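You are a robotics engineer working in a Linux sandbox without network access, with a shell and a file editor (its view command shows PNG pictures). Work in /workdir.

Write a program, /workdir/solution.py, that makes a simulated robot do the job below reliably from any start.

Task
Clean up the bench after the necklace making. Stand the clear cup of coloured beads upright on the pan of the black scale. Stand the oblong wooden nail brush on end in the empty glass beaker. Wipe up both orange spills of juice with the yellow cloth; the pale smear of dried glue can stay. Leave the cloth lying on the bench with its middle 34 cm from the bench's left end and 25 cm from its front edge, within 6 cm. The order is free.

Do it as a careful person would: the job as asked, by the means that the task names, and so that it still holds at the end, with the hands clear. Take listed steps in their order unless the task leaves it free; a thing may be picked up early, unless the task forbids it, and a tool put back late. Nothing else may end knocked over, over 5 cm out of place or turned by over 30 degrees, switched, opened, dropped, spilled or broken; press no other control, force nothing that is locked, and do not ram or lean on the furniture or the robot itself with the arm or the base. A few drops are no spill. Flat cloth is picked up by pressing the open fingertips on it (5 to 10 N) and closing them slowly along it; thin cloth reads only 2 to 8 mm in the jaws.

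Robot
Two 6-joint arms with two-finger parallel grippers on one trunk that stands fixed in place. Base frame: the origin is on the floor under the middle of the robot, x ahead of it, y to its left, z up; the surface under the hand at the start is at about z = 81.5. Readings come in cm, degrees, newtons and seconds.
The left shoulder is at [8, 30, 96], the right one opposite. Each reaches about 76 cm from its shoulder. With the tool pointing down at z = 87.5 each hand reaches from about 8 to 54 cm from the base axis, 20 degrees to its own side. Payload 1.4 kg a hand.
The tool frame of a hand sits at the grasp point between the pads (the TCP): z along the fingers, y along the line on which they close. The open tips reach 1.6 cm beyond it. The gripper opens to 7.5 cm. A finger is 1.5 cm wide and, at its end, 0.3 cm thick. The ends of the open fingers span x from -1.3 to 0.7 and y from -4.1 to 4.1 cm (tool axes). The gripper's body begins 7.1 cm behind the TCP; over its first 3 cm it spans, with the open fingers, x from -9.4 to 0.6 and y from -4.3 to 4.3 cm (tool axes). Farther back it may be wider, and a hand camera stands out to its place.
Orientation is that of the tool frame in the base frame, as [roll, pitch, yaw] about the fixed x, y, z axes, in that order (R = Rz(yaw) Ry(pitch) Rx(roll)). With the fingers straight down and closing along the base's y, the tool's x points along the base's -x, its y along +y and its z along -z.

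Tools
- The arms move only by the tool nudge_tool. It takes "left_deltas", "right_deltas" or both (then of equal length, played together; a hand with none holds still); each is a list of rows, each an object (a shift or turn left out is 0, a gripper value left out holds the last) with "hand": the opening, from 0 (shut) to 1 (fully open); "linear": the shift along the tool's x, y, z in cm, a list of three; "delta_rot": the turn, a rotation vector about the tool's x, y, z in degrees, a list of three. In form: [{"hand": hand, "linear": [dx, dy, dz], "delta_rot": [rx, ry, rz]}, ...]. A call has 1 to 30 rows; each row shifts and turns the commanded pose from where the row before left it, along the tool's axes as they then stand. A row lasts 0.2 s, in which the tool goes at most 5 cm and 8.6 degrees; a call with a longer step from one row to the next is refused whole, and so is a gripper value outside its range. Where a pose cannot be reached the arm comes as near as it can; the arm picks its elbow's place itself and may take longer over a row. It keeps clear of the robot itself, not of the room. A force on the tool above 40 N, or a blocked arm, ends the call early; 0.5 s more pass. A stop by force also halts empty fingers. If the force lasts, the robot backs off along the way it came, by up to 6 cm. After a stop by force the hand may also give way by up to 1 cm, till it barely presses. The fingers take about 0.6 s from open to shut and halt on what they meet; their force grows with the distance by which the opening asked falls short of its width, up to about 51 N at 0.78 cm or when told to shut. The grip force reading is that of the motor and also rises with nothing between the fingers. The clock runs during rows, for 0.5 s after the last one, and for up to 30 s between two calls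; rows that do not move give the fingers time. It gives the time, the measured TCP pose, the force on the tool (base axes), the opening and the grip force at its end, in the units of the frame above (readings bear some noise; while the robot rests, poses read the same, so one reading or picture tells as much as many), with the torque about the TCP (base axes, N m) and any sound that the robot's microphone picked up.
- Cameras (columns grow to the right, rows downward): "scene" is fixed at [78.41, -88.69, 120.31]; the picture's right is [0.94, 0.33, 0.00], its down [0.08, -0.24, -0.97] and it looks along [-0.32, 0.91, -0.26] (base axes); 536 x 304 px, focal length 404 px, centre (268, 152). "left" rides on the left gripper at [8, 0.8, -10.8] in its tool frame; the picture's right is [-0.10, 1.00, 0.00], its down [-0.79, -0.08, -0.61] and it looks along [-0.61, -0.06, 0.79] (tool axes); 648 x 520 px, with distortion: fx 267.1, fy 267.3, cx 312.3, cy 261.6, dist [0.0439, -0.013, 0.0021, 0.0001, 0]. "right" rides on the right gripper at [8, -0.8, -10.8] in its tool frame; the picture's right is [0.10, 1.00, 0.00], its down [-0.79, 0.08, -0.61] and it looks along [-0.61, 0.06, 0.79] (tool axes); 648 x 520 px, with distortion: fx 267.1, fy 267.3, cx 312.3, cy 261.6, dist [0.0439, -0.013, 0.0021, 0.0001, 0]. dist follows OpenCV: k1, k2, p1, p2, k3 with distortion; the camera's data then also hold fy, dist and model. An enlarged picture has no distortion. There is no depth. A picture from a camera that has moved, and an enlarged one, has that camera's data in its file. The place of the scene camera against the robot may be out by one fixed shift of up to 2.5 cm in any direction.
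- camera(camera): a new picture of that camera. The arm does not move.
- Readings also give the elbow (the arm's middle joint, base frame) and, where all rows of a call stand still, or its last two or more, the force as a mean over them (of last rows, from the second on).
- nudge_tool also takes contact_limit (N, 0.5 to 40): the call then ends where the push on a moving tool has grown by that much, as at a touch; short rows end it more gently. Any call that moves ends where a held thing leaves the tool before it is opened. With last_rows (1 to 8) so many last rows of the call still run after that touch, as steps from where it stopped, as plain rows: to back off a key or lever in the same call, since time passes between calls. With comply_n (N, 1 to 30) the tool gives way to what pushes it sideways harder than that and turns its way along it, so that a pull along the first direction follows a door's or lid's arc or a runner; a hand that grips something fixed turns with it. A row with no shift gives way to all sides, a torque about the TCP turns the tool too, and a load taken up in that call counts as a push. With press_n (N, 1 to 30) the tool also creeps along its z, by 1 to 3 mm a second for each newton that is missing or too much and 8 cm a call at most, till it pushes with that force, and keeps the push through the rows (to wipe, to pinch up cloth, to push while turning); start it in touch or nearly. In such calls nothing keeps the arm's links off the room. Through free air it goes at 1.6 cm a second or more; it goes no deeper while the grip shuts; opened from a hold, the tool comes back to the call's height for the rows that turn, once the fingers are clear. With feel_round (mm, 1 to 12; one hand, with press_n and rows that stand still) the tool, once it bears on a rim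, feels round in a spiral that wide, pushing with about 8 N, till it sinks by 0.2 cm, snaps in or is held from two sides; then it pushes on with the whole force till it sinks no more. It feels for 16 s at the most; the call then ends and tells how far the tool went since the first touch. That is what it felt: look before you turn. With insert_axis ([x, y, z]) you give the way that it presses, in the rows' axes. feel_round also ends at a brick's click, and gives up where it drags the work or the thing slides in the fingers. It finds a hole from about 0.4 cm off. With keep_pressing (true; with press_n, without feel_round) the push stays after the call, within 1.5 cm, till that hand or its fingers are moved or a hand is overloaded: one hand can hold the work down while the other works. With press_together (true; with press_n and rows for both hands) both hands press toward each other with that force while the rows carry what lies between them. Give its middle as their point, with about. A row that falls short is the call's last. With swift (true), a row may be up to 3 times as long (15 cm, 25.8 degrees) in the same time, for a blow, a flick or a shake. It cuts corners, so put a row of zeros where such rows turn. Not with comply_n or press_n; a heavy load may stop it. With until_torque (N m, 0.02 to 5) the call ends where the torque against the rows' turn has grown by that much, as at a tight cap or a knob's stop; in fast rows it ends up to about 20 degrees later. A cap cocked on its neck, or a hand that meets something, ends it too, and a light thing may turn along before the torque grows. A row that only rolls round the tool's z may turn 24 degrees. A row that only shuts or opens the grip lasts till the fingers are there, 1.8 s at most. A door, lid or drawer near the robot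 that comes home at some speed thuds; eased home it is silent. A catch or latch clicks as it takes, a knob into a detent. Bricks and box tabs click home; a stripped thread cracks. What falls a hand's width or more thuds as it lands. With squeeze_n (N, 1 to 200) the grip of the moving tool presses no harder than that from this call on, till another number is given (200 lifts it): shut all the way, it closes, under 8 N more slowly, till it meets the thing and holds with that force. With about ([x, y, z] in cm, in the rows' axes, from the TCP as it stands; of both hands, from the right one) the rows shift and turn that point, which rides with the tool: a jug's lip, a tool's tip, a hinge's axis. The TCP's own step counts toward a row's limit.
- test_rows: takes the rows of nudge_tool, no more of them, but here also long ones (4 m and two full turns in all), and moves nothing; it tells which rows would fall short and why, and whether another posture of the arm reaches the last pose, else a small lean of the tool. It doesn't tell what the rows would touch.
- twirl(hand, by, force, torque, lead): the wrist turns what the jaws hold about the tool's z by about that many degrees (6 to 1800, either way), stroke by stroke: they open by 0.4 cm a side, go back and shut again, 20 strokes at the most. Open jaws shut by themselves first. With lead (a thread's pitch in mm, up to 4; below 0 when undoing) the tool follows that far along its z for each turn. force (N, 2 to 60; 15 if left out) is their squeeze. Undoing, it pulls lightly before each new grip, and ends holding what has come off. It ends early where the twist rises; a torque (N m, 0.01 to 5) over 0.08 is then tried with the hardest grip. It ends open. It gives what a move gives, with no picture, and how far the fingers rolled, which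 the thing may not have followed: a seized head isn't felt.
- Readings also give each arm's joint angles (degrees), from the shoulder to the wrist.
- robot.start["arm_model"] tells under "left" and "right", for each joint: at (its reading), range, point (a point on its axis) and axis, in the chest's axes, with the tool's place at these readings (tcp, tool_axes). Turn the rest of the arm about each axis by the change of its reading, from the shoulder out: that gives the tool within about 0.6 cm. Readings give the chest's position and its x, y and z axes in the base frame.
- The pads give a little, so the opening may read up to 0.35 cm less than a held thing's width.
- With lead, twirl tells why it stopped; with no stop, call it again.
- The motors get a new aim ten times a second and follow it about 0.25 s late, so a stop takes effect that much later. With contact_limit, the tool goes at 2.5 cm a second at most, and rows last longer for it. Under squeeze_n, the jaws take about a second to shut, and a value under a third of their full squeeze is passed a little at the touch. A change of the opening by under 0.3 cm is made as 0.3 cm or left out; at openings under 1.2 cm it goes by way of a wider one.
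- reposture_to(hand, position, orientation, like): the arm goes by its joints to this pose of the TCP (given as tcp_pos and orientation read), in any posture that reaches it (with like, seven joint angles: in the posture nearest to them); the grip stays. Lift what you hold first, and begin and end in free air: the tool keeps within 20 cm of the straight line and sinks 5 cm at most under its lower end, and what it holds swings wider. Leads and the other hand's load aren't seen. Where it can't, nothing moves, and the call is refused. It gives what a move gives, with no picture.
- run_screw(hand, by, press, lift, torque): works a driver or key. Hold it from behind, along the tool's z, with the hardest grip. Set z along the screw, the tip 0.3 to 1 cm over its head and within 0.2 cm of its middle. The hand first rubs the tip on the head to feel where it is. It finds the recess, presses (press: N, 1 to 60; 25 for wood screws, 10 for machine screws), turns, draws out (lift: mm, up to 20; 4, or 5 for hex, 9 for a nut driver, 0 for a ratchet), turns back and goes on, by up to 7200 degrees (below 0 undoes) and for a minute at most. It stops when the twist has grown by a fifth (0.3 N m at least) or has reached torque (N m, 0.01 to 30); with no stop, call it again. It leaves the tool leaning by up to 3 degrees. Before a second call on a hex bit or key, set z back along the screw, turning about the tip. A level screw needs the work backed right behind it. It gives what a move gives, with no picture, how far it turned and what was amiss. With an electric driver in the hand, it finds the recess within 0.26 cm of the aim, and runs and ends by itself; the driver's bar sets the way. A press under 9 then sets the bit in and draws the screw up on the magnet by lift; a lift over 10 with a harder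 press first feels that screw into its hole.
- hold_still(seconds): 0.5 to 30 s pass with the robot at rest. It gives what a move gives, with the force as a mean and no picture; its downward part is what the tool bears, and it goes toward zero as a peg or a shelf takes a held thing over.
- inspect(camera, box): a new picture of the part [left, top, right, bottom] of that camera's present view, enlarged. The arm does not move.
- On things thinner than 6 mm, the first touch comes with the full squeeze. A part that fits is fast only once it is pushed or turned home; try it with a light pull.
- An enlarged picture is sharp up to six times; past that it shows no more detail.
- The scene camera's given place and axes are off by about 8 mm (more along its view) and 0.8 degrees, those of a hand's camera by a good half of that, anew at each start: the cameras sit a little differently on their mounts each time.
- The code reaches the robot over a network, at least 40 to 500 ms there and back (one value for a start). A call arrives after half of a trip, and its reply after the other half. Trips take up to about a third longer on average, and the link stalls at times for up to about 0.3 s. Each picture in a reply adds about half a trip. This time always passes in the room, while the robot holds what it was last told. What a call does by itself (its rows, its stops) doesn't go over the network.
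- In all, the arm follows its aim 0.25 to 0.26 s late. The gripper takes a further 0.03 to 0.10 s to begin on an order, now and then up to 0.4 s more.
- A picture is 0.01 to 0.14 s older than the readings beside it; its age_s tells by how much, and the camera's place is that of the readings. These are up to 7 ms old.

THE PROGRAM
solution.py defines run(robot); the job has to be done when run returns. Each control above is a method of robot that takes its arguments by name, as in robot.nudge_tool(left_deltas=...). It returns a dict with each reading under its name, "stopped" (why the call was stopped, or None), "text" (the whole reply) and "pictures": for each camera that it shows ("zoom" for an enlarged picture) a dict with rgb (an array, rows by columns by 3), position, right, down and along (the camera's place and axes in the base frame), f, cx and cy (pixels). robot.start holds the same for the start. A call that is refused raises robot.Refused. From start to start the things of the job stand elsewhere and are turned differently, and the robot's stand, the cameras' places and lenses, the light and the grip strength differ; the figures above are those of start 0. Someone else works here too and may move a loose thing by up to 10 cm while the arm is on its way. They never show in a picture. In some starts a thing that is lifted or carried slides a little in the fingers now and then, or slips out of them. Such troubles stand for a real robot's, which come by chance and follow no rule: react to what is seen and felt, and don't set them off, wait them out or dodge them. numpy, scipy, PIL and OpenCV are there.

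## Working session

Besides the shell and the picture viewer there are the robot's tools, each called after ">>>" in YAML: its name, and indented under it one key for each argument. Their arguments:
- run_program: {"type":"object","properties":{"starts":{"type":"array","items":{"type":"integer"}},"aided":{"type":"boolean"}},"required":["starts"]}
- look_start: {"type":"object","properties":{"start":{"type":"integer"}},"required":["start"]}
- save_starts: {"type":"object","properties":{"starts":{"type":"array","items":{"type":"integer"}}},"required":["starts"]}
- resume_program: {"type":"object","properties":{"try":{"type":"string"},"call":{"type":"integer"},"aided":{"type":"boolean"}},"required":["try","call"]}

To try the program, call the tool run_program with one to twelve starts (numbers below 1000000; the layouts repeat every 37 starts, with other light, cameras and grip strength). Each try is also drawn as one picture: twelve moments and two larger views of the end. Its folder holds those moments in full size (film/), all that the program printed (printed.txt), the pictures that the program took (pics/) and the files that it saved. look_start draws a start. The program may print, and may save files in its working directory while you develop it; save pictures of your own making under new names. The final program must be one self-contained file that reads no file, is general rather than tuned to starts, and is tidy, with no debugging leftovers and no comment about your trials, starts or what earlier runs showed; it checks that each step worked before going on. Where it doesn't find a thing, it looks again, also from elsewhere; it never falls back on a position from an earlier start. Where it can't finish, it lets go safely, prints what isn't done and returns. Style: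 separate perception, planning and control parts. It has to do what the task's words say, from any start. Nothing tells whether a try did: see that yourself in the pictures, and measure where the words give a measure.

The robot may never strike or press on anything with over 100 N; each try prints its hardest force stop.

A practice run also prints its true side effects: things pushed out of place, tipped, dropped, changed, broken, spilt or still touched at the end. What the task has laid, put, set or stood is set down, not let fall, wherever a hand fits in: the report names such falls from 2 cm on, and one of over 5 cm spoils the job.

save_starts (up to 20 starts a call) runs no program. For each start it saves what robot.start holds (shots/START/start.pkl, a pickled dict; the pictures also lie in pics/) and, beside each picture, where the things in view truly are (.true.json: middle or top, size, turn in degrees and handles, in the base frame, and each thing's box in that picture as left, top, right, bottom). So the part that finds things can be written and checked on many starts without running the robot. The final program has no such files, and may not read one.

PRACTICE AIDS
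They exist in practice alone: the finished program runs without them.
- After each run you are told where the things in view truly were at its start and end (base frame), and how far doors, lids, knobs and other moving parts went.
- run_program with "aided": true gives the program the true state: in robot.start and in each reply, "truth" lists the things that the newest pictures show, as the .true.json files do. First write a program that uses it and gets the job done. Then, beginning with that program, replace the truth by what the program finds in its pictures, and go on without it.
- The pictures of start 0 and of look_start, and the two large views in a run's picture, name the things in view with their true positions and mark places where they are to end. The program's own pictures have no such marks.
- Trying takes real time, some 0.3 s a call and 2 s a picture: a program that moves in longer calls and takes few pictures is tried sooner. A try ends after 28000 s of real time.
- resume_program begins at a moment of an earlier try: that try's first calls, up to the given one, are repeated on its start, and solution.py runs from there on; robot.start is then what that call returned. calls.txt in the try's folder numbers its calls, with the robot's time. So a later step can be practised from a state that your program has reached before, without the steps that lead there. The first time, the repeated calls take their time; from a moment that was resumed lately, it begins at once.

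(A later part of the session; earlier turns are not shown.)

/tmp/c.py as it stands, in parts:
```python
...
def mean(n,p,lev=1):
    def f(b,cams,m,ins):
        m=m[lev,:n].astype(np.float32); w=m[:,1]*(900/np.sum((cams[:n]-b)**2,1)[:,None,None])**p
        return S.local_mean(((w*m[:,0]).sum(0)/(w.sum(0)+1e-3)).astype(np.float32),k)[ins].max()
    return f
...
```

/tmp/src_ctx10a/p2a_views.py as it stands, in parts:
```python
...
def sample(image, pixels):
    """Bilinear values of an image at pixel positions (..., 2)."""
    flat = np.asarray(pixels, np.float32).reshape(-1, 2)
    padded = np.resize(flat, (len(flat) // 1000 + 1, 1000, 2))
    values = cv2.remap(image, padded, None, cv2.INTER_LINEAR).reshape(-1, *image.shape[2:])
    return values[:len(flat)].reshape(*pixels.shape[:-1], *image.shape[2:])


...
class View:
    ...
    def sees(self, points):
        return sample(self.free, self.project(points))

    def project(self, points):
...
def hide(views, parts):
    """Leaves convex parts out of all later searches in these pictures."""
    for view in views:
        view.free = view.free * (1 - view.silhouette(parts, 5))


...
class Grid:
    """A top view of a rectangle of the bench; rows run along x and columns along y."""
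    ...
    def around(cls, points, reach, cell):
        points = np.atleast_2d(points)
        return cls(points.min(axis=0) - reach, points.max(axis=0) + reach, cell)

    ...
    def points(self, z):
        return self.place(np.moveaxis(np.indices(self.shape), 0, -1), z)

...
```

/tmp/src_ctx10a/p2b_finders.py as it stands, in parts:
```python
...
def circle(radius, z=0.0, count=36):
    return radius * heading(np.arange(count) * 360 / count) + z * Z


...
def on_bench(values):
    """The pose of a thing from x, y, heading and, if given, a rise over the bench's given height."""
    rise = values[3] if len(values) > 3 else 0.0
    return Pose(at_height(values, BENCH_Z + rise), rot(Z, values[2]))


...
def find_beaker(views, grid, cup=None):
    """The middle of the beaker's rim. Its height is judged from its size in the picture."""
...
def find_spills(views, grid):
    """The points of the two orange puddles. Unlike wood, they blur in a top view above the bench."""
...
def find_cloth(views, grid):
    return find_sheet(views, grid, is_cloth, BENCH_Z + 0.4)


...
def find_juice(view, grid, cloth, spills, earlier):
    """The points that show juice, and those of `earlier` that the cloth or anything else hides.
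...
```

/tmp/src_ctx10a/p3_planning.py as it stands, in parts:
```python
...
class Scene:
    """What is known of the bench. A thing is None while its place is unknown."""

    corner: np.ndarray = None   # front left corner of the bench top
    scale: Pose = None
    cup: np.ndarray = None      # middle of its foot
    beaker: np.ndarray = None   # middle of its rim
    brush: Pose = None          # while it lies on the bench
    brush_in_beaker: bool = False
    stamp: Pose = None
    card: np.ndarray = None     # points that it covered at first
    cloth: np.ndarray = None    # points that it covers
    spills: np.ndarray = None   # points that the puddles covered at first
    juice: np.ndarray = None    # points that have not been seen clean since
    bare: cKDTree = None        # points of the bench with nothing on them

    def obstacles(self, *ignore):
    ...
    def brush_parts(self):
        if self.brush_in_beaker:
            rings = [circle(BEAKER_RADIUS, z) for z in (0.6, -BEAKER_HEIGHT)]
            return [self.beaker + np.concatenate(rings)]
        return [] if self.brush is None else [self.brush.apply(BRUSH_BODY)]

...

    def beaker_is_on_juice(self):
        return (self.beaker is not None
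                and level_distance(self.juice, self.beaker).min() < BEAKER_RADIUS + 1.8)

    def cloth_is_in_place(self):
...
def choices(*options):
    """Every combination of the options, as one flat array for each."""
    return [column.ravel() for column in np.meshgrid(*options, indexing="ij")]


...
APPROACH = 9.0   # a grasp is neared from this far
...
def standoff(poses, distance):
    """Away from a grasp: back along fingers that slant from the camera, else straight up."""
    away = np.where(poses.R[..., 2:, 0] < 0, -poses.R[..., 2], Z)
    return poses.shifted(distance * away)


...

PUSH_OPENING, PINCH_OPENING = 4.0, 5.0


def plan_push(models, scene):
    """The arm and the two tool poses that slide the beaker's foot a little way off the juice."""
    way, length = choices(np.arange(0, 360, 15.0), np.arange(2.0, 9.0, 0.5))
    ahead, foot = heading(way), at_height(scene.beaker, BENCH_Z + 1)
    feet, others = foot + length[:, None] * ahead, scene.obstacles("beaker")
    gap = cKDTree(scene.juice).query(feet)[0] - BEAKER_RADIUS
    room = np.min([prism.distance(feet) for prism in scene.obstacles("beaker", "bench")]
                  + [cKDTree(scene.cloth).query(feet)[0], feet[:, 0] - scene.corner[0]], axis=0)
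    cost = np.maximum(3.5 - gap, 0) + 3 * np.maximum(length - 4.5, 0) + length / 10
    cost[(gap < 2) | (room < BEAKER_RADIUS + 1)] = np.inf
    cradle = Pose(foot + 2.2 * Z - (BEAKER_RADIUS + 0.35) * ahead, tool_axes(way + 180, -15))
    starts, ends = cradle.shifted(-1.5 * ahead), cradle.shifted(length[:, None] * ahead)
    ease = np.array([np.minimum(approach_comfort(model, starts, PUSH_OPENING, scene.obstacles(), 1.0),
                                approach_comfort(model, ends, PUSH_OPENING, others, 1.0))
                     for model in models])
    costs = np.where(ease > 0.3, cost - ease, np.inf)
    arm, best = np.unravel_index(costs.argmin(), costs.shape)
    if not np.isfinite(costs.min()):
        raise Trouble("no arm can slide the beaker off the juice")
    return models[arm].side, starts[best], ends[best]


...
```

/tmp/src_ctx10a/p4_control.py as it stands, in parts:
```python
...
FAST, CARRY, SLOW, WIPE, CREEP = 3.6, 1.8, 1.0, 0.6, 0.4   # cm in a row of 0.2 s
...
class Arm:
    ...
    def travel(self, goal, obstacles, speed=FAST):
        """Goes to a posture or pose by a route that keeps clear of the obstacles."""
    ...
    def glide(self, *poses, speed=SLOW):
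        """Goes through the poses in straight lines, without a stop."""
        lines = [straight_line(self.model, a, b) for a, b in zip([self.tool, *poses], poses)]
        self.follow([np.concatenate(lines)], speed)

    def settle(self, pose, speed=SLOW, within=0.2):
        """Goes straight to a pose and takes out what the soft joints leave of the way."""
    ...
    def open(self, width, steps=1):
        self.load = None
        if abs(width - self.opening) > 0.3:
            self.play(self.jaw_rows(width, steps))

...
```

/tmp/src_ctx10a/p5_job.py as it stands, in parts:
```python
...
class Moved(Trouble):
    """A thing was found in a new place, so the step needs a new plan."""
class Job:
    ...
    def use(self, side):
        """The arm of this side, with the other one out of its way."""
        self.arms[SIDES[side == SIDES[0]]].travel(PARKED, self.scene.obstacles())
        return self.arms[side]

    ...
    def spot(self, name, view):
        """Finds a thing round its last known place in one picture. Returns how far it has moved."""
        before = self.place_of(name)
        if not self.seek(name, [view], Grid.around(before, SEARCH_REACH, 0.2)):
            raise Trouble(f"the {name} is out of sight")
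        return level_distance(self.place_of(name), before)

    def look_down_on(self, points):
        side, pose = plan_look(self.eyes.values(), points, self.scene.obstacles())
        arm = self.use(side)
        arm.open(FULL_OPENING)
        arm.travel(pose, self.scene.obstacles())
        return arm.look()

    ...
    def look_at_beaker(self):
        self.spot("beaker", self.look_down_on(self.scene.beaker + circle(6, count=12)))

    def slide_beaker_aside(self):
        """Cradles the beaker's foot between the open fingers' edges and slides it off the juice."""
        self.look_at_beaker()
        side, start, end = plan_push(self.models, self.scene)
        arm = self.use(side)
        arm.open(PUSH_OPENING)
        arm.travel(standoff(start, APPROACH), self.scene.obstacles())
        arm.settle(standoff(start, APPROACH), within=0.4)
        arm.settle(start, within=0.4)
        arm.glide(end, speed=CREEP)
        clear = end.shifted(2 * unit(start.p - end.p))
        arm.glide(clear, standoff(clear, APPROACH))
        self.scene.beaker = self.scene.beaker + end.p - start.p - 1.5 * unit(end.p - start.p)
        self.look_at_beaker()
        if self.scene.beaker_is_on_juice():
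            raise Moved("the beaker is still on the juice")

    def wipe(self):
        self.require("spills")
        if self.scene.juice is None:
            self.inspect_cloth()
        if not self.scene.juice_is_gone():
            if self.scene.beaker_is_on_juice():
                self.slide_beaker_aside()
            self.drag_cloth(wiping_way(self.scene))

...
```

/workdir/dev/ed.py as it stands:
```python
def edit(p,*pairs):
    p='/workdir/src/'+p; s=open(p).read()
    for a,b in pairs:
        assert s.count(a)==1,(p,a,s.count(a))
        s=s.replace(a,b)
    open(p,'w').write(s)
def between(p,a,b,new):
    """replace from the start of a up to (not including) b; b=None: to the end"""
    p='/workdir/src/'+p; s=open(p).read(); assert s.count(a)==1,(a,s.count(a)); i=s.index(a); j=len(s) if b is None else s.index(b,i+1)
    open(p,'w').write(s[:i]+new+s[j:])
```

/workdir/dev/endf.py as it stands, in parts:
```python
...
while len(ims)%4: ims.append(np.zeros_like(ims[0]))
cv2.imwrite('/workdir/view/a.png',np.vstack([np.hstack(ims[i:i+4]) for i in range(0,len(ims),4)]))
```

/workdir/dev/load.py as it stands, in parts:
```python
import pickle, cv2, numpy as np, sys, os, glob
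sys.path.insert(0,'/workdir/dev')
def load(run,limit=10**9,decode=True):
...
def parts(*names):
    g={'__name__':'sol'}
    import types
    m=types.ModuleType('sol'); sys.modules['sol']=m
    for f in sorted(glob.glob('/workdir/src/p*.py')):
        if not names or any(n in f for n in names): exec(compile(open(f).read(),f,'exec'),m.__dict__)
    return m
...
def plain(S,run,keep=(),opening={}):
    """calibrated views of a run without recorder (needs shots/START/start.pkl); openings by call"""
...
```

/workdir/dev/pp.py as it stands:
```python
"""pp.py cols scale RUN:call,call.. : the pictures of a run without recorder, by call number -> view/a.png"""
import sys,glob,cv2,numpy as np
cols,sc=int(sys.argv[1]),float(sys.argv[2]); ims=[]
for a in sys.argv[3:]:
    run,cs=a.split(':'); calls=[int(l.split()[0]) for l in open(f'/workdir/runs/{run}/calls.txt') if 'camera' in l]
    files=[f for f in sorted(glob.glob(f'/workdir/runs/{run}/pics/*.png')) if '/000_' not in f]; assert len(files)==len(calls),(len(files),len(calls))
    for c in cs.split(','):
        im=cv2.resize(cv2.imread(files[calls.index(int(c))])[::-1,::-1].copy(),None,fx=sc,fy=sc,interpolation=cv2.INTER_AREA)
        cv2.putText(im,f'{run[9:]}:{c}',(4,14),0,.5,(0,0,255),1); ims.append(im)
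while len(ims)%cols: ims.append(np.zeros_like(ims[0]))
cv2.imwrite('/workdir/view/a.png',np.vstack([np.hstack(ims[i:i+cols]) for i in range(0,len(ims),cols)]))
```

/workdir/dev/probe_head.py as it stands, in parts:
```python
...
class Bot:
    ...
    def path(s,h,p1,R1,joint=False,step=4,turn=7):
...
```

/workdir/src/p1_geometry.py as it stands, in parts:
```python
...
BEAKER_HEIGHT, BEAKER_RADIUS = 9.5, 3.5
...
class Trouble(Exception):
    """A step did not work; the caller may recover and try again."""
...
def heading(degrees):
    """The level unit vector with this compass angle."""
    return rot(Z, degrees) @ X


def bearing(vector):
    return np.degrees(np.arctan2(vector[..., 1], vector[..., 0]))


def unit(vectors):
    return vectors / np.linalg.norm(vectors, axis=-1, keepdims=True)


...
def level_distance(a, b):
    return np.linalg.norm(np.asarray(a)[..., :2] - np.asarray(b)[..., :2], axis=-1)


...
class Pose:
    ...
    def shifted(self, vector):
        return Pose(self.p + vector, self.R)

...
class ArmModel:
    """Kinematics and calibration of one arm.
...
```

```bash
cd /workdir && cat > /tmp/b39.py <<'E'
import sys,warnings; sys.path.insert(0,'/workdir/dev'); warnings.simplefilter('ignore')
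from load import *
S=parts(); run='039_start30039'
M,V=plain(S,run,keep=[82,98,100,102,111,135,139,141,150,172,176],opening={82:3.3,111:4.0,150:4.0})
A={v.call:v for s in V for v in V[s]}
print('survey',S.find_beaker([v for c,v in A.items() if c<36],S.Grid((19,-50),(50,10),.3),np.array([39.1,-23.3,81.5])))
for c in (82,102,111,141,150): print(c,S.find_beaker([A[c]],S.Grid.around(np.array([28,-14,91.]),12,.2)))
sp=S.find_spills([v for c,v in A.items() if c<36],S.Grid((20,-62),(58,25),.3)); r=sp[sp[:,1]<-7]; print('right spill',r.mean(0),r.min(0),r.max(0))
ims=[]
for c in (100,111,139,150,176):
    g=S.Grid((18,-26),(44,2),.08); im=(S.sample(A[c].balanced,A[c].project(g.points(81.5)))*190).clip(0,255).astype(np.uint8)[::-1,::-1,::-1].copy(); cv2.putText(im,str(c),(4,14),0,.5,(0,0,255),1); ims.append(im)
cv2.imwrite('view/a.png',np.hstack(ims))
E
python /tmp/b39.py; grep -l "push" runs/*/out.txt 2>/dev/null | head -30
```

```text
survey [ 31.65 -21.1   90.91]
82 [ 29.6  -15.24  92.36]
102 [ 29.05 -15.38  90.97]
111 [ 25.88 -13.79  91.98]
141 [ 25.5  -13.41  90.84]
150 [ 25.3  -11.59  91.84]
right spill [ 34.13 -12.85  81.5 ] [ 32.  -15.5  81.5] [ 36.2 -10.4  81.5]
runs/020_start32/out.txt
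runs/028_start2030/out.txt
```

View /workdir/view/a.png

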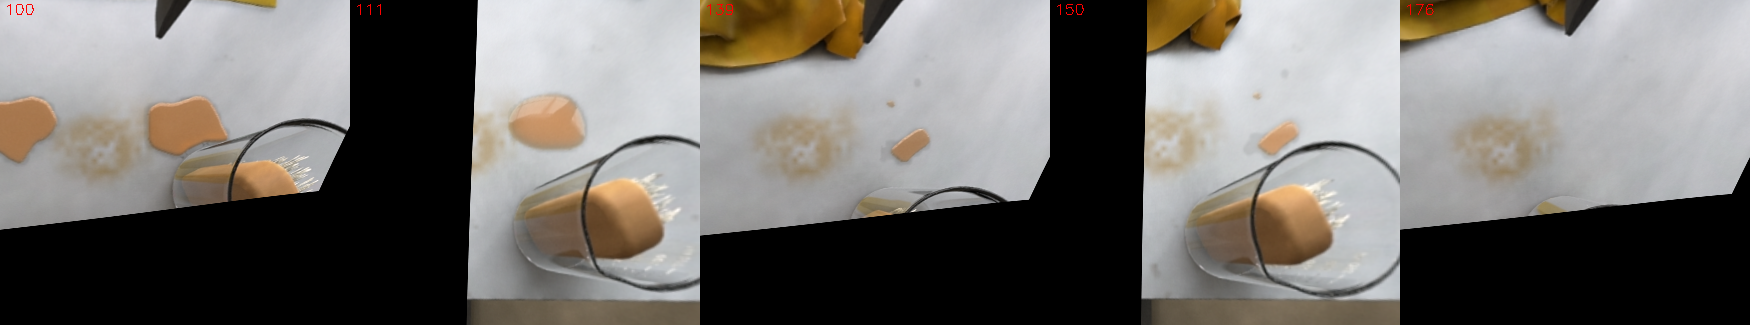

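```bash
cd /workdir && cat > /tmp/b39.py <<'E'
import sys,warnings; sys.path.insert(0,'/workdir/dev'); warnings.simplefilter('ignore')
from load import *
S=parts(); run='039_start30039'
M,V=plain(S,run,keep=[82,98,100,102,111,135,139,141,150,172,176],opening={82:3.3,111:4.0,150:4.0})
A={v.call:v for s in V for v in V[s]}
sv=[v for c,v in A.items() if c<36]
sc=S.Scene(corner=np.array([20,25,81.5]),brush_in_beaker=True); sc.spills=S.find_spills(sv,S.Grid((20,-62),(58,25),.3))
ims=[]
for c,b in ((100,(29.6,-15.24,92.36)),(139,(25.88,-13.79,91.98)),(176,(25.3,-11.59,91.84))):
    sc.beaker=np.array(b); v=A[c]
    grid=S.Grid(sc.spills.min(0)-4,sc.spills.max(0)+4,S.JUICE_CELL); cloth=S.find_cloth([v],S.Grid.around(np.array([50,-9,0.]),30,.3))
    S.hide([v],sc.brush_parts()); sc.juice=S.find_juice(v,grid,cloth,sc.spills,sc.spills if sc.juice is None else sc.juice)
    print(c,len(sc.juice)*.0225,S.level_distance(sc.juice,sc.beaker).min(),sc.beaker_is_on_juice()) if len(sc.juice) else print(c,0)
    g=S.Grid((20,-26),(42,-4),.05); P=g.points(81.5); im=(S.sample(v.balanced,v.project(P))*190*(.6+.4*v.sees(P))[...,None]).clip(0,255).astype(np.uint8)[...,::-1].copy()
    for p in sc.juice: cv2.circle(im,tuple(((p[:2]-g.low)/g.cell)[::-1].astype(int).tolist()),0,(255,0,0),-1)
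    cv2.circle(im,tuple(((sc.beaker[:2]-g.low)/g.cell)[::-1].astype(int).tolist()),70,(0,0,255),1)
    im=im[::-1,::-1].copy(); cv2.putText(im,str(c),(4,14),0,.5,(0,0,255),1); ims.append(im)
cv2.imwrite('view/a.png',np.hstack(ims))
print(M['left'].low,M['left'].high)
E
python /tmp/b39.py; grep -h -i -E "push|juice|rim|beaker" runs/020_start32/out.txt runs/028_start2030/out.txt | cut -c1-170
```

```text
100 41.6475 3.1083114387075126 True
139 4.9275 5.272428283058955 True
176 0
[-148.  -88.   26.  -88.    2. -118.] [173. 118. 175.  88. 178. 118.]
[36 49s] beaker [ 31.68 -21.19  90.91] 16
[36 49s] wood in beaker 0.37021196
[36 49s] survey: in beaker False brush (array([42.47, 12.69, 83.2 ]), array([-0.8 ,  0.61,  0.  ]), array([0., 0., 1.])) stamp [53.2 15.4 81.5]
[90 162s] beaker [ 32.56 -20.6   92.2 ] 1
[93 166s] rim share 0.6549929 24
[102 178s] wood in beaker 0.99964136
[108 193s] juice 43.22 [33.91 -5.88 81.5 ] cloth area 560
[110 196s] beaker [ 31.62 -21.19  91.06] 1
[110 196s] push right [ 31.62 -15.84  84.7 ] [ 31.62 -19.34  84.7 ]
[118 219s] beaker [ 31.64 -22.84  91.06] 1
[140 284s] juice 1.01 [33.94 -2.25 81.5 ] cloth area 197
[186 350s] beaker [ 31.54 -22.73  90.85] 16
[186 350s] wood in beaker 0.9997611
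[186 350s] survey: in beaker True brush None stamp [53.1 15.6 81.5]
[208 405s] juice 0.38 [ 35.04 -12.55  81.5 ] cloth area 137
[229 466s] juice 0.0  cloth area 120
[248 503s] juice 0.0  cloth area 123
[284 550s] beaker [ 31.51 -22.74  90.86] 16
[284 550s] wood in beaker 0.99974585
[284 550s] survey: in beaker True brush None stamp [53.  15.5 81.5]
[36 53s] beaker [ 31.59 -21.03  90.85] 16
[36 53s] survey: in beaker False brush (array([42.35, 12.26, 83.2 ]), array([-0.8 ,  0.61,  0.  ]), array([0., 0., 1.])) stamp [53.2 15.1 81.5] card [31.99 12.12 81.5 ]
[85 162s] beaker [ 31.8  -20.82  92.45] 1
[88 166s] rim share 1.0 True
[101 196s] juice 43.85 [33.78 -5.88 81.5 ] cloth area 551
[103 198s] beaker [ 31.69 -21.02  90.88] 1
[103 198s] push right [ 31.69 -15.67  84.7 ] [ 31.69 -21.17  84.7 ]
[111 223s] beaker [ 31.89 -24.63  90.95] 1
[139 307s] juice 5.6 [32.85  1.2  81.5 ] cloth area 174
[164 386s] juice 0.25 [33.35  2.99 81.5 ] cloth area 141
[186 439s] juice 0.25 [33.35  2.99 81.5 ] cloth area 114
[222 491s] beaker [ 31.76 -24.57  90.79] 16
[222 491s] survey: in beaker True brush None stamp [53.1 15.3 81.5] card [31.99 12.12 81.5 ]
```

View /workdir/view/a.png

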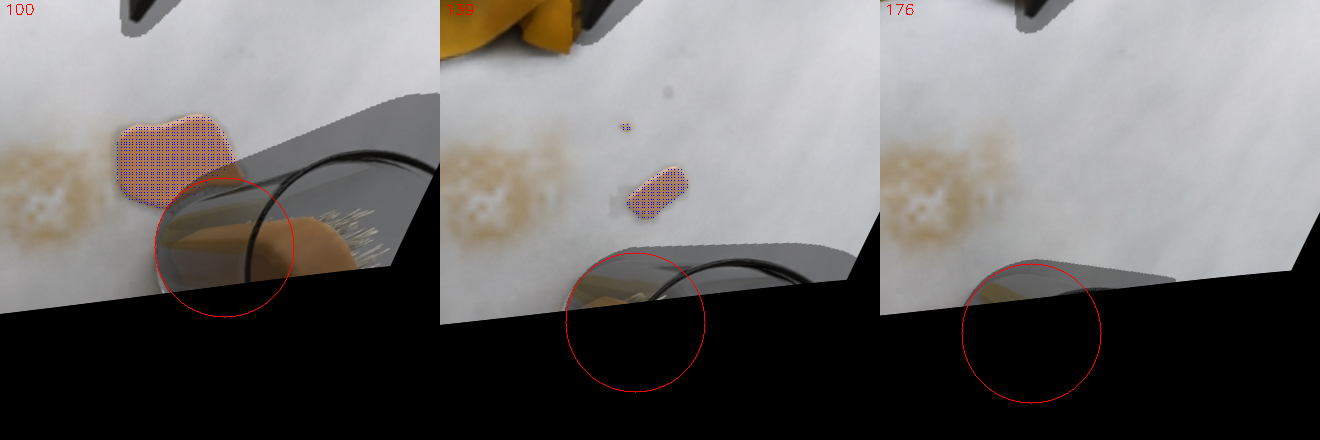

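```bash
cd /workdir && cp -r src /tmp/src_ctx11a && python - <<'E'
import sys; sys.path.insert(0,'dev')
from ed import *
edit('p3_planning.py',
("""    beaker: np.ndarray = None   # middle of its rim
""","""    beaker: np.ndarray = None   # middle of its rim
    beaker_home: np.ndarray = None   # where it stood before it was first slid aside
"""),
("""PUSH_OPENING, PINCH_OPENING = 4.0, 5.0
""","""PUSH_OPENING, PINCH_OPENING = 4.0, 5.0
MOST_SLIDE = 4.1   # so far from where it stood, the beaker is not yet out of place
"""),
('''    """The arm and the two tool poses that slide the beaker's foot a little way off the juice."""
    way, length = choices(np.arange(0, 360, 15.0), np.arange(2.0, 9.0, 0.5))
''','''    """The arm and the two tool poses that slide the beaker a little way off the juice, or None."""
    way, length = choices(np.arange(0, 360, 15.0), np.arange(2.0, 2 * MOST_SLIDE, 0.5))
'''),
("""    cost = np.maximum(3.5 - gap, 0) + 3 * np.maximum(length - 4.5, 0) + length / 10
    cost[(gap < 2) | (room < BEAKER_RADIUS + 1)] = np.inf
""","""    cost = np.maximum(3.5 - gap, 0) + length / 10
    cost[(gap < scene.beaker_gap() + 1) | (room < BEAKER_RADIUS + 1)
         | (level_distance(feet, scene.beaker_home) > MOST_SLIDE)] = np.inf
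"""),
("""    if not np.isfinite(costs.min()):
        raise Trouble("no arm can slide the beaker off the juice")
    return models[arm].side, starts[best], ends[best]
""","""    return (models[arm].side, starts[best], ends[best]) if np.isfinite(costs.min()) else None
"""),
("""    def beaker_is_on_juice(self):
        return (self.beaker is not None
                and level_distance(self.juice, self.beaker).min() < BEAKER_RADIUS + 1.8)
""","""    def beaker_gap(self):
        \"\"\"From the beaker's wall to the nearest juice.\"\"\"
        return level_distance(self.juice, self.beaker).min() - BEAKER_RADIUS

    def beaker_is_on_juice(self):
        return self.beaker is not None and self.beaker_gap() < 1.8
"""))
between('p5_job.py','    def slide_beaker_aside(self):','    def wipe(self):','''    def slide_beaker_aside(self):
        """Cradles the beaker's foot between the open fingers' edges and slides it off the juice."""
        scene = self.scene
        self.look_at_beaker()
        if scene.beaker_home is None:
            scene.beaker_home = scene.beaker
        plan = plan_push(self.models, scene) if scene.beaker_is_on_juice() else None
        if plan is None:
            return
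        side, start, end = plan
        arm = self.use(side)
        arm.open(PUSH_OPENING)
        arm.travel(standoff(start, APPROACH), scene.obstacles())
        arm.settle(standoff(start, APPROACH), within=0.4)
        arm.settle(start, within=0.4)
        arm.glide(end, speed=CREEP)
        clear = end.shifted(2 * unit(start.p - end.p))
        arm.glide(clear, standoff(clear, APPROACH))
        scene.beaker = scene.beaker + end.p - start.p - 1.5 * unit(end.p - start.p)
        if self.look_at_beaker() > 1.5:
            raise Moved("the beaker has not slid as planned")

''')
edit('p5_job.py',("""        self.spot("beaker", self.look_down_on(self.scene.beaker + circle(6, count=12)))""","""        return self.spot("beaker", self.look_down_on(self.scene.beaker + circle(6, count=12)))"""))
E
diff -r /tmp/src_ctx11a src; cat dev/ed.py; cat dev/rec.py; cat dev/cardstat.py; cat dev/t_puddle.py; python dev/endf.py 039
```

```text
diff -r /tmp/src_ctx11a/p3_planning.py src/p3_planning.py
46a47
>     beaker_home: np.ndarray = None   # where it stood before it was first slid aside
107a109,112
>     def beaker_gap(self):
>         """From the beaker's wall to the nearest juice."""
>         return level_distance(self.juice, self.beaker).min() - BEAKER_RADIUS
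> 
109,110c114
<         return (self.beaker is not None
<                 and level_distance(self.juice, self.beaker).min() < BEAKER_RADIUS + 1.8)
---
>         return self.beaker is not None and self.beaker_gap() < 1.8
443a448
> MOST_SLIDE = 4.1   # so far from where it stood, the beaker is not yet out of place
447,448c452,453
<     """The arm and the two tool poses that slide the beaker's foot a little way off the juice."""
<     way, length = choices(np.arange(0, 360, 15.0), np.arange(2.0, 9.0, 0.5))
---
>     """The arm and the two tool poses that slide the beaker a little way off the juice, or None."""
>     way, length = choices(np.arange(0, 360, 15.0), np.arange(2.0, 2 * MOST_SLIDE, 0.5))
454,455c459,461
<     cost = np.maximum(3.5 - gap, 0) + 3 * np.maximum(length - 4.5, 0) + length / 10
<     cost[(gap < 2) | (room < BEAKER_RADIUS + 1)] = np.inf
---
>     cost = np.maximum(3.5 - gap, 0) + length / 10
>     cost[(gap < scene.beaker_gap() + 1) | (room < BEAKER_RADIUS + 1)
>          | (level_distance(feet, scene.beaker_home) > MOST_SLIDE)] = np.inf
463,465c469
<     if not np.isfinite(costs.min()):
<         raise Trouble("no arm can slide the beaker off the juice")
<     return models[arm].side, starts[best], ends[best]
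---
>     return (models[arm].side, starts[best], ends[best]) if np.isfinite(costs.min()) else None
diff -r /tmp/src_ctx11a/p5_job.py src/p5_job.py
394c394
<         self.spot("beaker", self.look_down_on(self.scene.beaker + circle(6, count=12)))
---
>         return self.spot("beaker", self.look_down_on(self.scene.beaker + circle(6, count=12)))
397a398
>         scene = self.scene
399c400,405
<         side, start, end = plan_push(self.models, self.scene)
---
>         if scene.beaker_home is None:
>             scene.beaker_home = scene.beaker
>         plan = plan_push(self.models, scene) if scene.beaker_is_on_juice() else None
>         if plan is None:
>             return
>         side, start, end = plan
402c408
<         arm.travel(standoff(start, APPROACH), self.scene.obstacles())
---
>         arm.travel(standoff(start, APPROACH), scene.obstacles())
408,411c414,416
<         self.scene.beaker = self.scene.beaker + end.p - start.p - 1.5 * unit(end.p - start.p)
<         self.look_at_beaker()
<         if self.scene.beaker_is_on_juice():
<             raise Moved("the beaker is still on the juice")
---
>         scene.beaker = scene.beaker + end.p - start.p - 1.5 * unit(end.p - start.p)
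>         if self.look_at_beaker() > 1.5:
>             raise Moved("the beaker has not slid as planned")
def edit(p,*pairs):
    p='/workdir/src/'+p; s=open(p).read()
    for a,b in pairs:
        assert s.count(a)==1,(p,a,s.count(a))
        s=s.replace(a,b)
    open(p,'w').write(s)
def between(p,a,b,new):
    """replace from the start of a up to (not including) b; b=None: to the end"""
    p='/workdir/src/'+p; s=open(p).read(); assert s.count(a)==1,(a,s.count(a)); i=s.index(a); j=len(s) if b is None else s.index(b,i+1)
    open(p,'w').write(s[:i]+new+s[j:])


# ---- development recorder
import pickle as _pk, sys as _sys, time as _tm, traceback as _tb
_run = run
class _Rec:
    def __init__(s, robot):
        s._r = robot; s.start = robot.start; s.Refused = robot.Refused; s._f = open('rec.pkl', 'wb'); s._n = 0; s._put('start', {}, robot.start)
    def _put(s, name, kw, r):
        r = dict(r)
        r['pictures'] = {c: {**p, 'rgb': cv2.imencode('.png', p['rgb'])[1]} for c, p in r.get('pictures', {}).items()}
        _pk.dump((name, kw, r), s._f); s._f.flush()
        if 'time' in r: _Out.t = r['time']
        _Out.n = s._n; s._n += 1
    def __getattr__(s, name):
        def f(**kw):
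            r = getattr(s._r, name)(**kw); s._put(name, kw, r); return r
        return f
class _Out:
    t = 0; n = 0
    def __init__(s): s.f = open('out.txt', 'w', buffering=1); s.new = True
    def write(s, x):
        if s.new: s.f.write(f'[{_Out.n} {_Out.t:.0f}s] ')
        s.f.write(x); s.new = x.endswith('\n')
    def flush(s): pass
def _after(owner, name, log):
    f = owner[name] if isinstance(owner, dict) else getattr(owner, name)
    def g(*a, **k):
        r = f(*a, **k)
        x = log(r, *a, **k)
        if x is not None: print(*x)
        return r
    owner.__setitem__(name, g) if isinstance(owner, dict) else setattr(owner, name, g)
_G = globals()
_after(Job, 'seek', lambda r, s, n, v, g: (n, s.place_of(n) if r else 'not seen', len(v)))
_after(Job, 'perceive', lambda r, s, v: ('survey: in beaker', s.scene.brush_in_beaker, 'brush', s.scene.brush and (s.scene.brush.p, s.scene.brush.R[:, 0], s.scene.brush.R[:, 2]), 'stamp', s.scene.stamp and s.scene.stamp.p, 'card', None if s.scene.card is None else s.scene.card.mean(0)))
_after(Job, 'take', lambda r, s, n, *a: (n, 'grip', r.opening, r.reading('grasp_force')))
_after(Job, 'turn_brush', lambda r, s: ('turned', s.scene.brush.p))
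_after(Job, 'lower_into_beaker', lambda r, s, arm, place: ('released', place.p))
_after(Job, 'inspect_cloth', lambda r, s: None if s.scene.juice is None else ('juice', round(len(s.scene.juice) * JUICE_CELL ** 2, 2), s.scene.juice.mean(0) if len(s.scene.juice) else '', 'cloth area', round(len(s.scene.cloth) * .09)))
_after(Arm, 'pinch', lambda r, s: ('pinched', s.opening, s.tool.p))
_after(_G, 'calibrate_colour', lambda r, m, v: (m.side, m.offset, m.camera_shift, m.grey))
_after(_G, 'find_held_brush', lambda r, v, e, w: ('held brush', v.opening, r and (r.p, e.turn_to(r))))
_after(_G, 'beaker_is_at', lambda r, v, b: ('rim share', match_outline(v, log_value(v), b + BEAKER_RIM, 0.75, glass_edge)[-1].mean(), r))
_after(_G, 'plan_cup', lambda r, m, s: ('cup plan', r.side, round(r.score, 2), 'short', s.scale.local(r.place.times(r.held).p) - [PAN_OFFSET, 0, 0]))
_after(_G, 'plan_push', lambda r, m, s: ('push', r[0], r[1].p, r[2].p))
_after(_G, 'plan_drag', lambda r, m, s, w: ('drag', r[0], [(p.p.round(0), round(float(bearing(p.R[:, 1]) - 90)), round(np.degrees(np.arccos(-p.R[2, 2])))) for p in (r[1][0], r[1][len(r[1]) // 2], r[1][-1])]))
_attempt = Job.attempt
def _logged(self, step):
    def f():
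        try: step()
        except (ValueError, IndexError): print(_tb.format_exc()[-700:]); raise
    self.tries[step] += 1
    r = _attempt(self, f)
    return r
Job.attempt = _logged
def run(robot):
    old = _sys.stdout; _sys.stdout = _Out(); t0 = _tm.time()
    np.set_printoptions(suppress=True, precision=2, linewidth=200)
    try: _run(_Rec(robot))
    except Exception: print(_tb.format_exc()); raise
    finally:
        print('real', round(_tm.time() - t0), 'cpu', round(_tm.process_time())); _sys.stdout = old
"""cardstat.py : how far the card moved between the first and last survey of each full run; passes made"""
import sys,warnings,re; sys.path.insert(0,'/workdir/dev'); warnings.simplefilter('ignore')
from load import *
from multiprocessing import Pool
def one(run):
    S=parts(); txt=open(f'/workdir/runs/{run}/out.txt').read()
    drags=len(re.findall(r'\] drag ',txt))
    if not drags: return None
    e=[int(m[1]) for m in re.finditer(r'\[(\d+) \d+s\] survey: in beaker',txt)][-1]
    M,V=calibrated(S,run,keep=lambda i,n:e-34<i<=e); sh=shift(int(run.split('start')[1])); g=S.Grid.around(np.array([32,27,0])+sh,16,.2); r=[]
    for vs in ([v for s in V for v in V[s][:8]],[v for s in V for v in [v for v in V[s] if v.call<=e][-8:]]):
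        c=S.find_card(vs,g); (x,y),(w,h),a=cv2.minAreaRect(c[:,:2].astype(np.float32)); r.append((x,y,a+90*(w<h)))
    return run,round(float(np.hypot(r[0][0]-r[1][0],r[0][1]-r[1][1])),1),round((r[1][2]-r[0][2]+90)%180-90),drags,re.findall(r'juice ([\d.]+)',txt)
if __name__=='__main__':
    runs=sorted(os.path.basename(r) for r in glob.glob('/workdir/runs/*_start*') if int(os.path.basename(r)[:3])>=int(sys.argv[1]) and os.path.exists(r+'/rec.pkl') and os.path.exists(r+'/out.txt'))
    with Pool(2,maxtasksperchild=3) as p: rows=[r for r in p.imap(one,runs) if r]
    print(len(rows),'runs; passes',np.bincount([r[3] for r in rows]))
    for r in rows:
        if r[1]>.8 or abs(r[2])>5: print(*r)


_to_beaker = Job.brush_to_beaker
_laid = [0]
def _onto_puddle(self):
    """practice: first lay the brush on a puddle, then forget it and survey"""
    if _laid[0]:
        return _to_beaker(self)
    _laid[0] = 1
    scene = self.scene
    rng = np.random.default_rng(int(abs(scene.brush.p).sum() * 1000))
    obstacles = scene.obstacles("brush")
    for _ in range(3000):
        model = self.models[rng.integers(2)]; end = rng.integers(2); tilt = rng.choice((0, 15, 30))
        grasp = Pose(GRIP_ABOVE_MIDDLE * Z, tool_axes(0, tilt))
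        pick = grasp_frame(scene.brush, [end]).times(grasp)
        spot = Pose(at_height(scene.spills[rng.integers(len(scene.spills))], scene.brush.p[2])[None], rot(Z, [rng.uniform(0, 360)]))
        place = spot.times(grasp)
        if (approach_comfort(model, pick, 6.2, obstacles, 0.5)[0] > 0.3 and approach_comfort(model, place, 5.2, obstacles, 0.5)[0] > 0.3
                and level_distance(spot.p[0], scene.beaker) > 9.5):
            plan = Transfer(model.side, 6.2, pick[0], place[0], grasp.inverse(), 1.0)
            try: arm = self.take_brush(plan)
            except Trouble: _laid[0] = 0; raise
            self.hover(arm, spot[0]); self.set_down(arm); scene.brush = spot[0]
            print("practice drop at", spot.p[0], bearing(spot.R[0, :, 0]))
            raise Trouble("practice drop")
    print("practice drop at: none")
    return _to_beaker(self)
Job.brush_to_beaker = _onto_puddle
```

View /workdir/view/a.png

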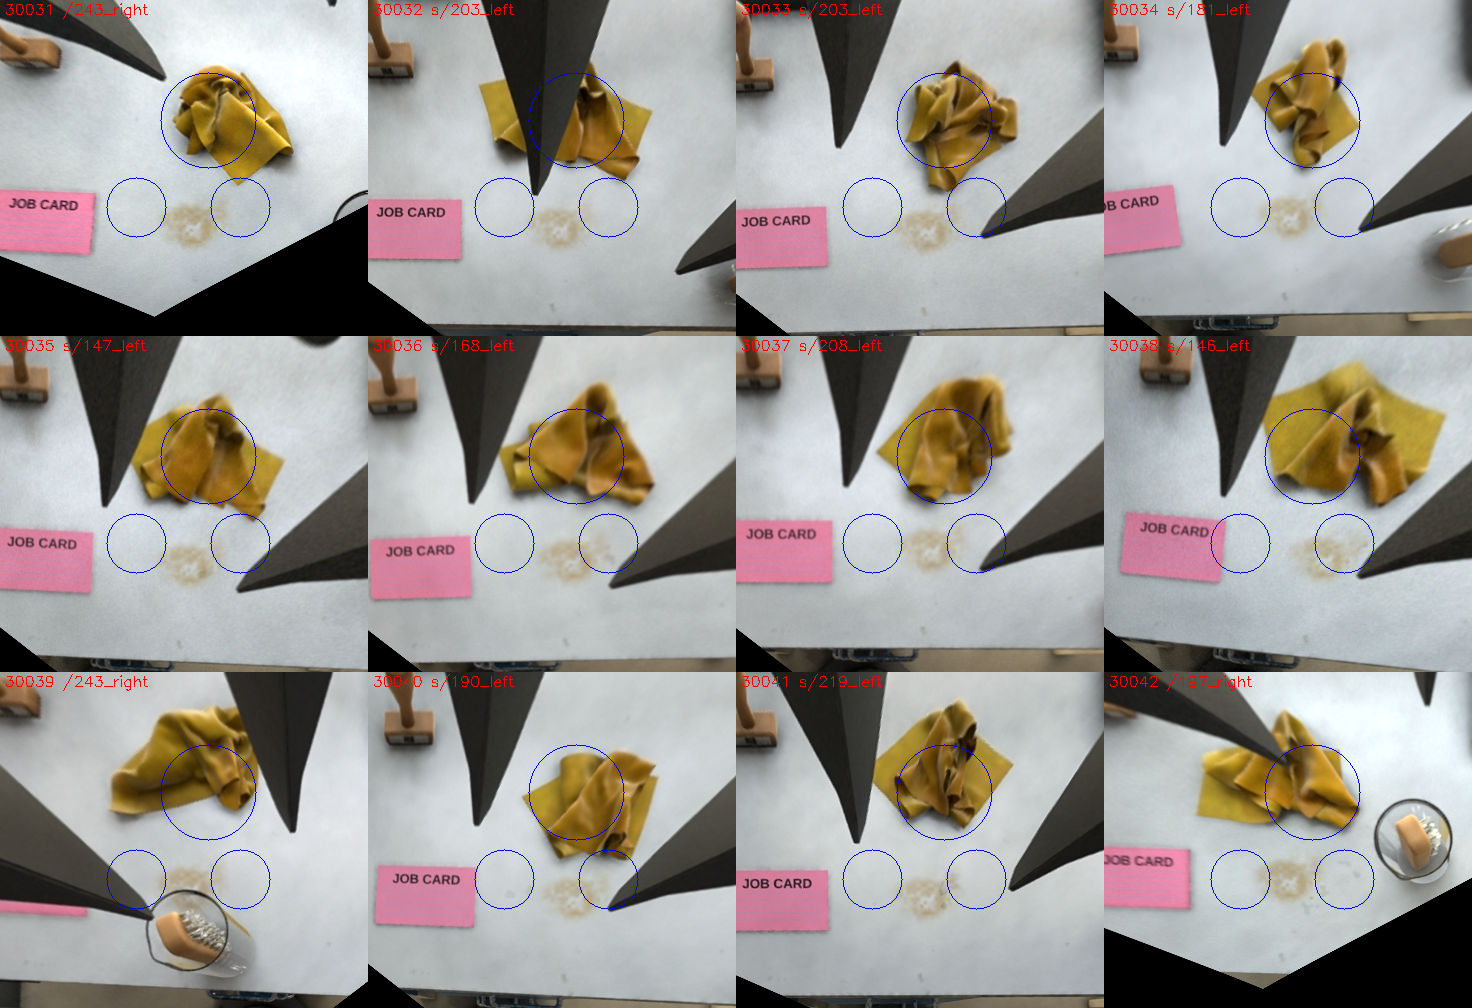

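```bash
cd /workdir && sed -i "s/('push', r\[0\], r\[1\].p, r\[2\].p))/('push', r and (r[0], r[1].p, r[2].p), 'gap', s.beaker_gap()))/" dev/rec.py && cat > dev/pushtest.py <<'E'
"""pushtest.py : gap to the juice after the planned slide, for beaker places round the right puddle"""
import sys,warnings; sys.path.insert(0,'/workdir/dev'); warnings.simplefilter('ignore')
from load import *
S=parts(); st=pickle.load(open('/workdir/shots/30039/start.pkl','rb')); M=[S.ArmModel(s,st) for s in S.SIDES]
for sh in (-15,-10,0):
    o=np.array([0,sh,0.]); P=S.Grid((30,-3),(39,20),.15).points(81.5).reshape(-1,3)
    J=P[(S.level_distance(P,[34.1,2])<2.6)|(S.level_distance(P,[34.1,15])<2.6)]+o
    C=S.Grid((44,-6),(68,18),.3).points(81.5).reshape(-1,3)+o
    print('shift',sh,' rows: distance from puddle; columns: bearing 135..360')
    for d in (2,4,5.5,7,7.8):
        row=[]
        for a in range(135,361,25):
            b=np.array([34.1,2,91])+o+d*S.heading(a)
            sc=S.Scene(corner=np.array([20,40,81.5])+o,beaker=b,beaker_home=b,juice=J,cloth=C,brush_in_beaker=True,scale=S.on_bench([60,-23+sh,0]),cup=np.array([60,-23+sh,83.3]))
            g=sc.beaker_gap(); r=S.plan_push(M,sc)
            if r is None: row.append(f'{g:4.1f}>  --     '); continue
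            m=r[2].p-r[1].p; m=m-1.5*S.unit(m); sc.beaker=b+m; row.append(f'{g:4.1f}>{sc.beaker_gap():4.1f} {r[0][0]}{S.bearing(m)%360:3.0f}')
        print(f'{d:3.1f}',' | '.join(row))
E
python dev/pushtest.py; for r in 038_start30022 039_start30034; do grep camera runs/$r/calls.txt | awk '$1>85{printf "%s:%s ",$1,$2}'; echo; done
```

```text
shift -15  rows: distance from puddle; columns: bearing 135..360
2.0 -3.5>-0.0 r135 | -3.5>-0.2 r135 | -3.5>-0.6 r135 | -3.4>-0.2 l240 | -3.4>-0.4 r285 | -3.5>-0.1 r285 | -3.4>-0.1 r300 | -3.5>-0.1 r315 | -3.4>-0.1 r315 | -3.4>-0.3 r330
4.0 -2.0> 2.0 r135 | -2.1> 1.7 r135 | -2.0> 1.6 r150 | -2.1> 1.7 l240 | -2.1> 1.2 r285 | -2.0> 1.9 r285 | -2.1> 1.9 r285 | -2.1> 1.9 r315 | -2.1> 1.1 r300 | -2.0>-0.0 r300
5.5 -0.5> 3.1 r135 | -0.6> 3.4 r150 | -0.5> 3.0 r150 | -0.6> 2.3 r150 | -0.6> 3.0 r270 | -0.5> 3.3 r285 | -0.6> 3.4 r285 | -0.6> 3.2 r285 | -0.6> 0.9 r285 | -0.5> 0.7 r 90
7.0  1.0> 3.9 r150 |  0.9> 3.4 r150 |  1.0> 3.6 r150 |  0.9> 3.6 r150 |  0.9> 3.6 r270 |  1.0> 3.8 r285 |  0.9> 3.4 r285 |  0.9> 3.7 r285 |  0.9>  --      |  1.0>  --     
7.8  1.8> 3.6 r150 |  1.7> 3.7 r150 |  1.8> 3.6 r150 |  1.7> 3.6 r150 |  1.7> 3.5 r270 |  1.8> 3.8 r270 |  1.7> 3.5 r315 |  1.7> 3.8 r270 |  1.7>  --      |  1.8>  --     
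shift -10  rows: distance from puddle; columns: bearing 135..360
2.0 -3.5>-0.0 r135 | -3.5>-0.2 r135 | -3.5>-0.6 r135 | -3.4>-0.2 l240 | -3.4>-0.1 l240 | -3.5>-0.1 l240 | -3.4>-0.1 r300 | -3.5>-0.1 r315 | -3.4>-0.1 r330 | -3.4>-0.3 r330
4.0 -2.0> 2.0 r135 | -2.1> 1.7 r135 | -2.0> 1.5 l225 | -2.1> 1.7 l240 | -2.1> 1.9 l240 | -2.0> 1.8 l240 | -2.1> 1.8 r300 | -2.1> 1.9 r315 | -2.1> 1.1 r300 | -2.0>-0.5 r315
5.5 -0.5> 3.1 r135 | -0.6> 3.2 r135 | -0.5> 3.0 r150 | -0.6> 3.4 l225 | -0.6> 3.4 l240 | -0.5> 3.3 r285 | -0.6> 3.3 r300 | -0.6> 2.9 r300 | -0.6>  --      | -0.5> 0.7 r 90
7.0  1.0> 3.3 r135 |  0.9> 3.7 r135 |  1.0> 3.6 r150 |  0.9> 3.6 r150 |  0.9> 3.6 r285 |  1.0> 3.5 r300 |  0.9> 3.6 r315 |  0.9> 2.9 r300 |  0.9>  --      |  1.0>  --     
7.8  1.8> 3.5 r135 |  1.7> 3.6 r135 |  1.8> 3.6 r150 |  1.7> 3.7 l225 |  1.7> 3.5 r285 |  1.8> 3.7 r285 |  1.7> 3.7 r300 |  1.7>  --      |  1.7>  --      |  1.8>  --     
shift 0  rows: distance from puddle; columns: bearing 135..360
2.0 -3.5>-0.1 r120 | -3.5>-0.2 r135 | -3.5>-0.4 l225 | -3.4>-0.1 l225 | -3.4>-0.1 l240 | -3.5>-0.1 l240 | -3.4>-0.4 r330 | -3.5>-0.2 r330 | -3.4>-0.1 r330 | -3.4>-0.3 r330
4.0 -2.0> 1.9 r120 | -2.1> 1.7 r135 | -2.0> 1.5 l225 | -2.1> 1.9 l225 | -2.1> 1.9 l225 | -2.0> 1.8 l240 | -2.1> 1.4 l240 | -2.1> 1.9 r315 | -2.1>-0.1 r330 | -2.0>-0.5 l 45
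5.5 -0.5> 3.1 r135 | -0.6> 3.2 r135 | -0.5> 2.9 l225 | -0.6> 3.4 l225 | -0.6> 3.4 l240 | -0.5> 3.3 l240 | -0.6> 3.1 r315 | -0.6> 1.8 l240 | -0.6> 1.2 l255 | -0.5>  --     
7.0  1.0> 3.3 r135 |  0.9> 3.7 r135 |  1.0> 3.4 l225 |  0.9> 3.9 l225 |  0.9> 3.4 l240 |  1.0> 3.8 l240 |  0.9> 3.6 r315 |  0.9> 3.1 l240 |  0.9> 2.6 l255 |  1.0>  --     
7.8  1.8> 3.5 r135 |  1.7> 3.6 r135 |  1.8> 3.6 l210 |  1.7> 3.7 l225 |  1.7> 3.7 l225 |  1.8> 3.6 l240 |  1.7> 3.5 r315 |  1.7> 3.5 l240 |  1.7>  --      |  1.8>  --     
91:176.2 95:188.4 99:199.4 104:214.2 123:273.5 125:277.2 129:283.3 147:337.5 149:340.3 154:350.3 156:352.6 158:355.0 160:357.1 162:359.3 164:362.0 166:364.2 168:367.2 171:371.4 173:373.7 175:376.1 177:378.3 179:380.4 181:383.1 183:385.3 185:388.0 
87:162.7 89:164.9 94:172.2 111:221.1 113:223.1 118:230.3 137:287.5 139:289.7 145:300.4 147:302.6 149:304.9 151:306.9 153:308.9 155:311.6 157:313.8 159:316.4 162:320.5 164:322.7 166:324.9 168:327.1 170:329.1 172:331.7 174:333.8 176:336.4 
```

```bash
cd /workdir && python dev/pp.py 4 0.6 038_start30022:104,123,125,129,147,149 039_start30034:94,111,113,118,137,139
```

```text
(no output)
```

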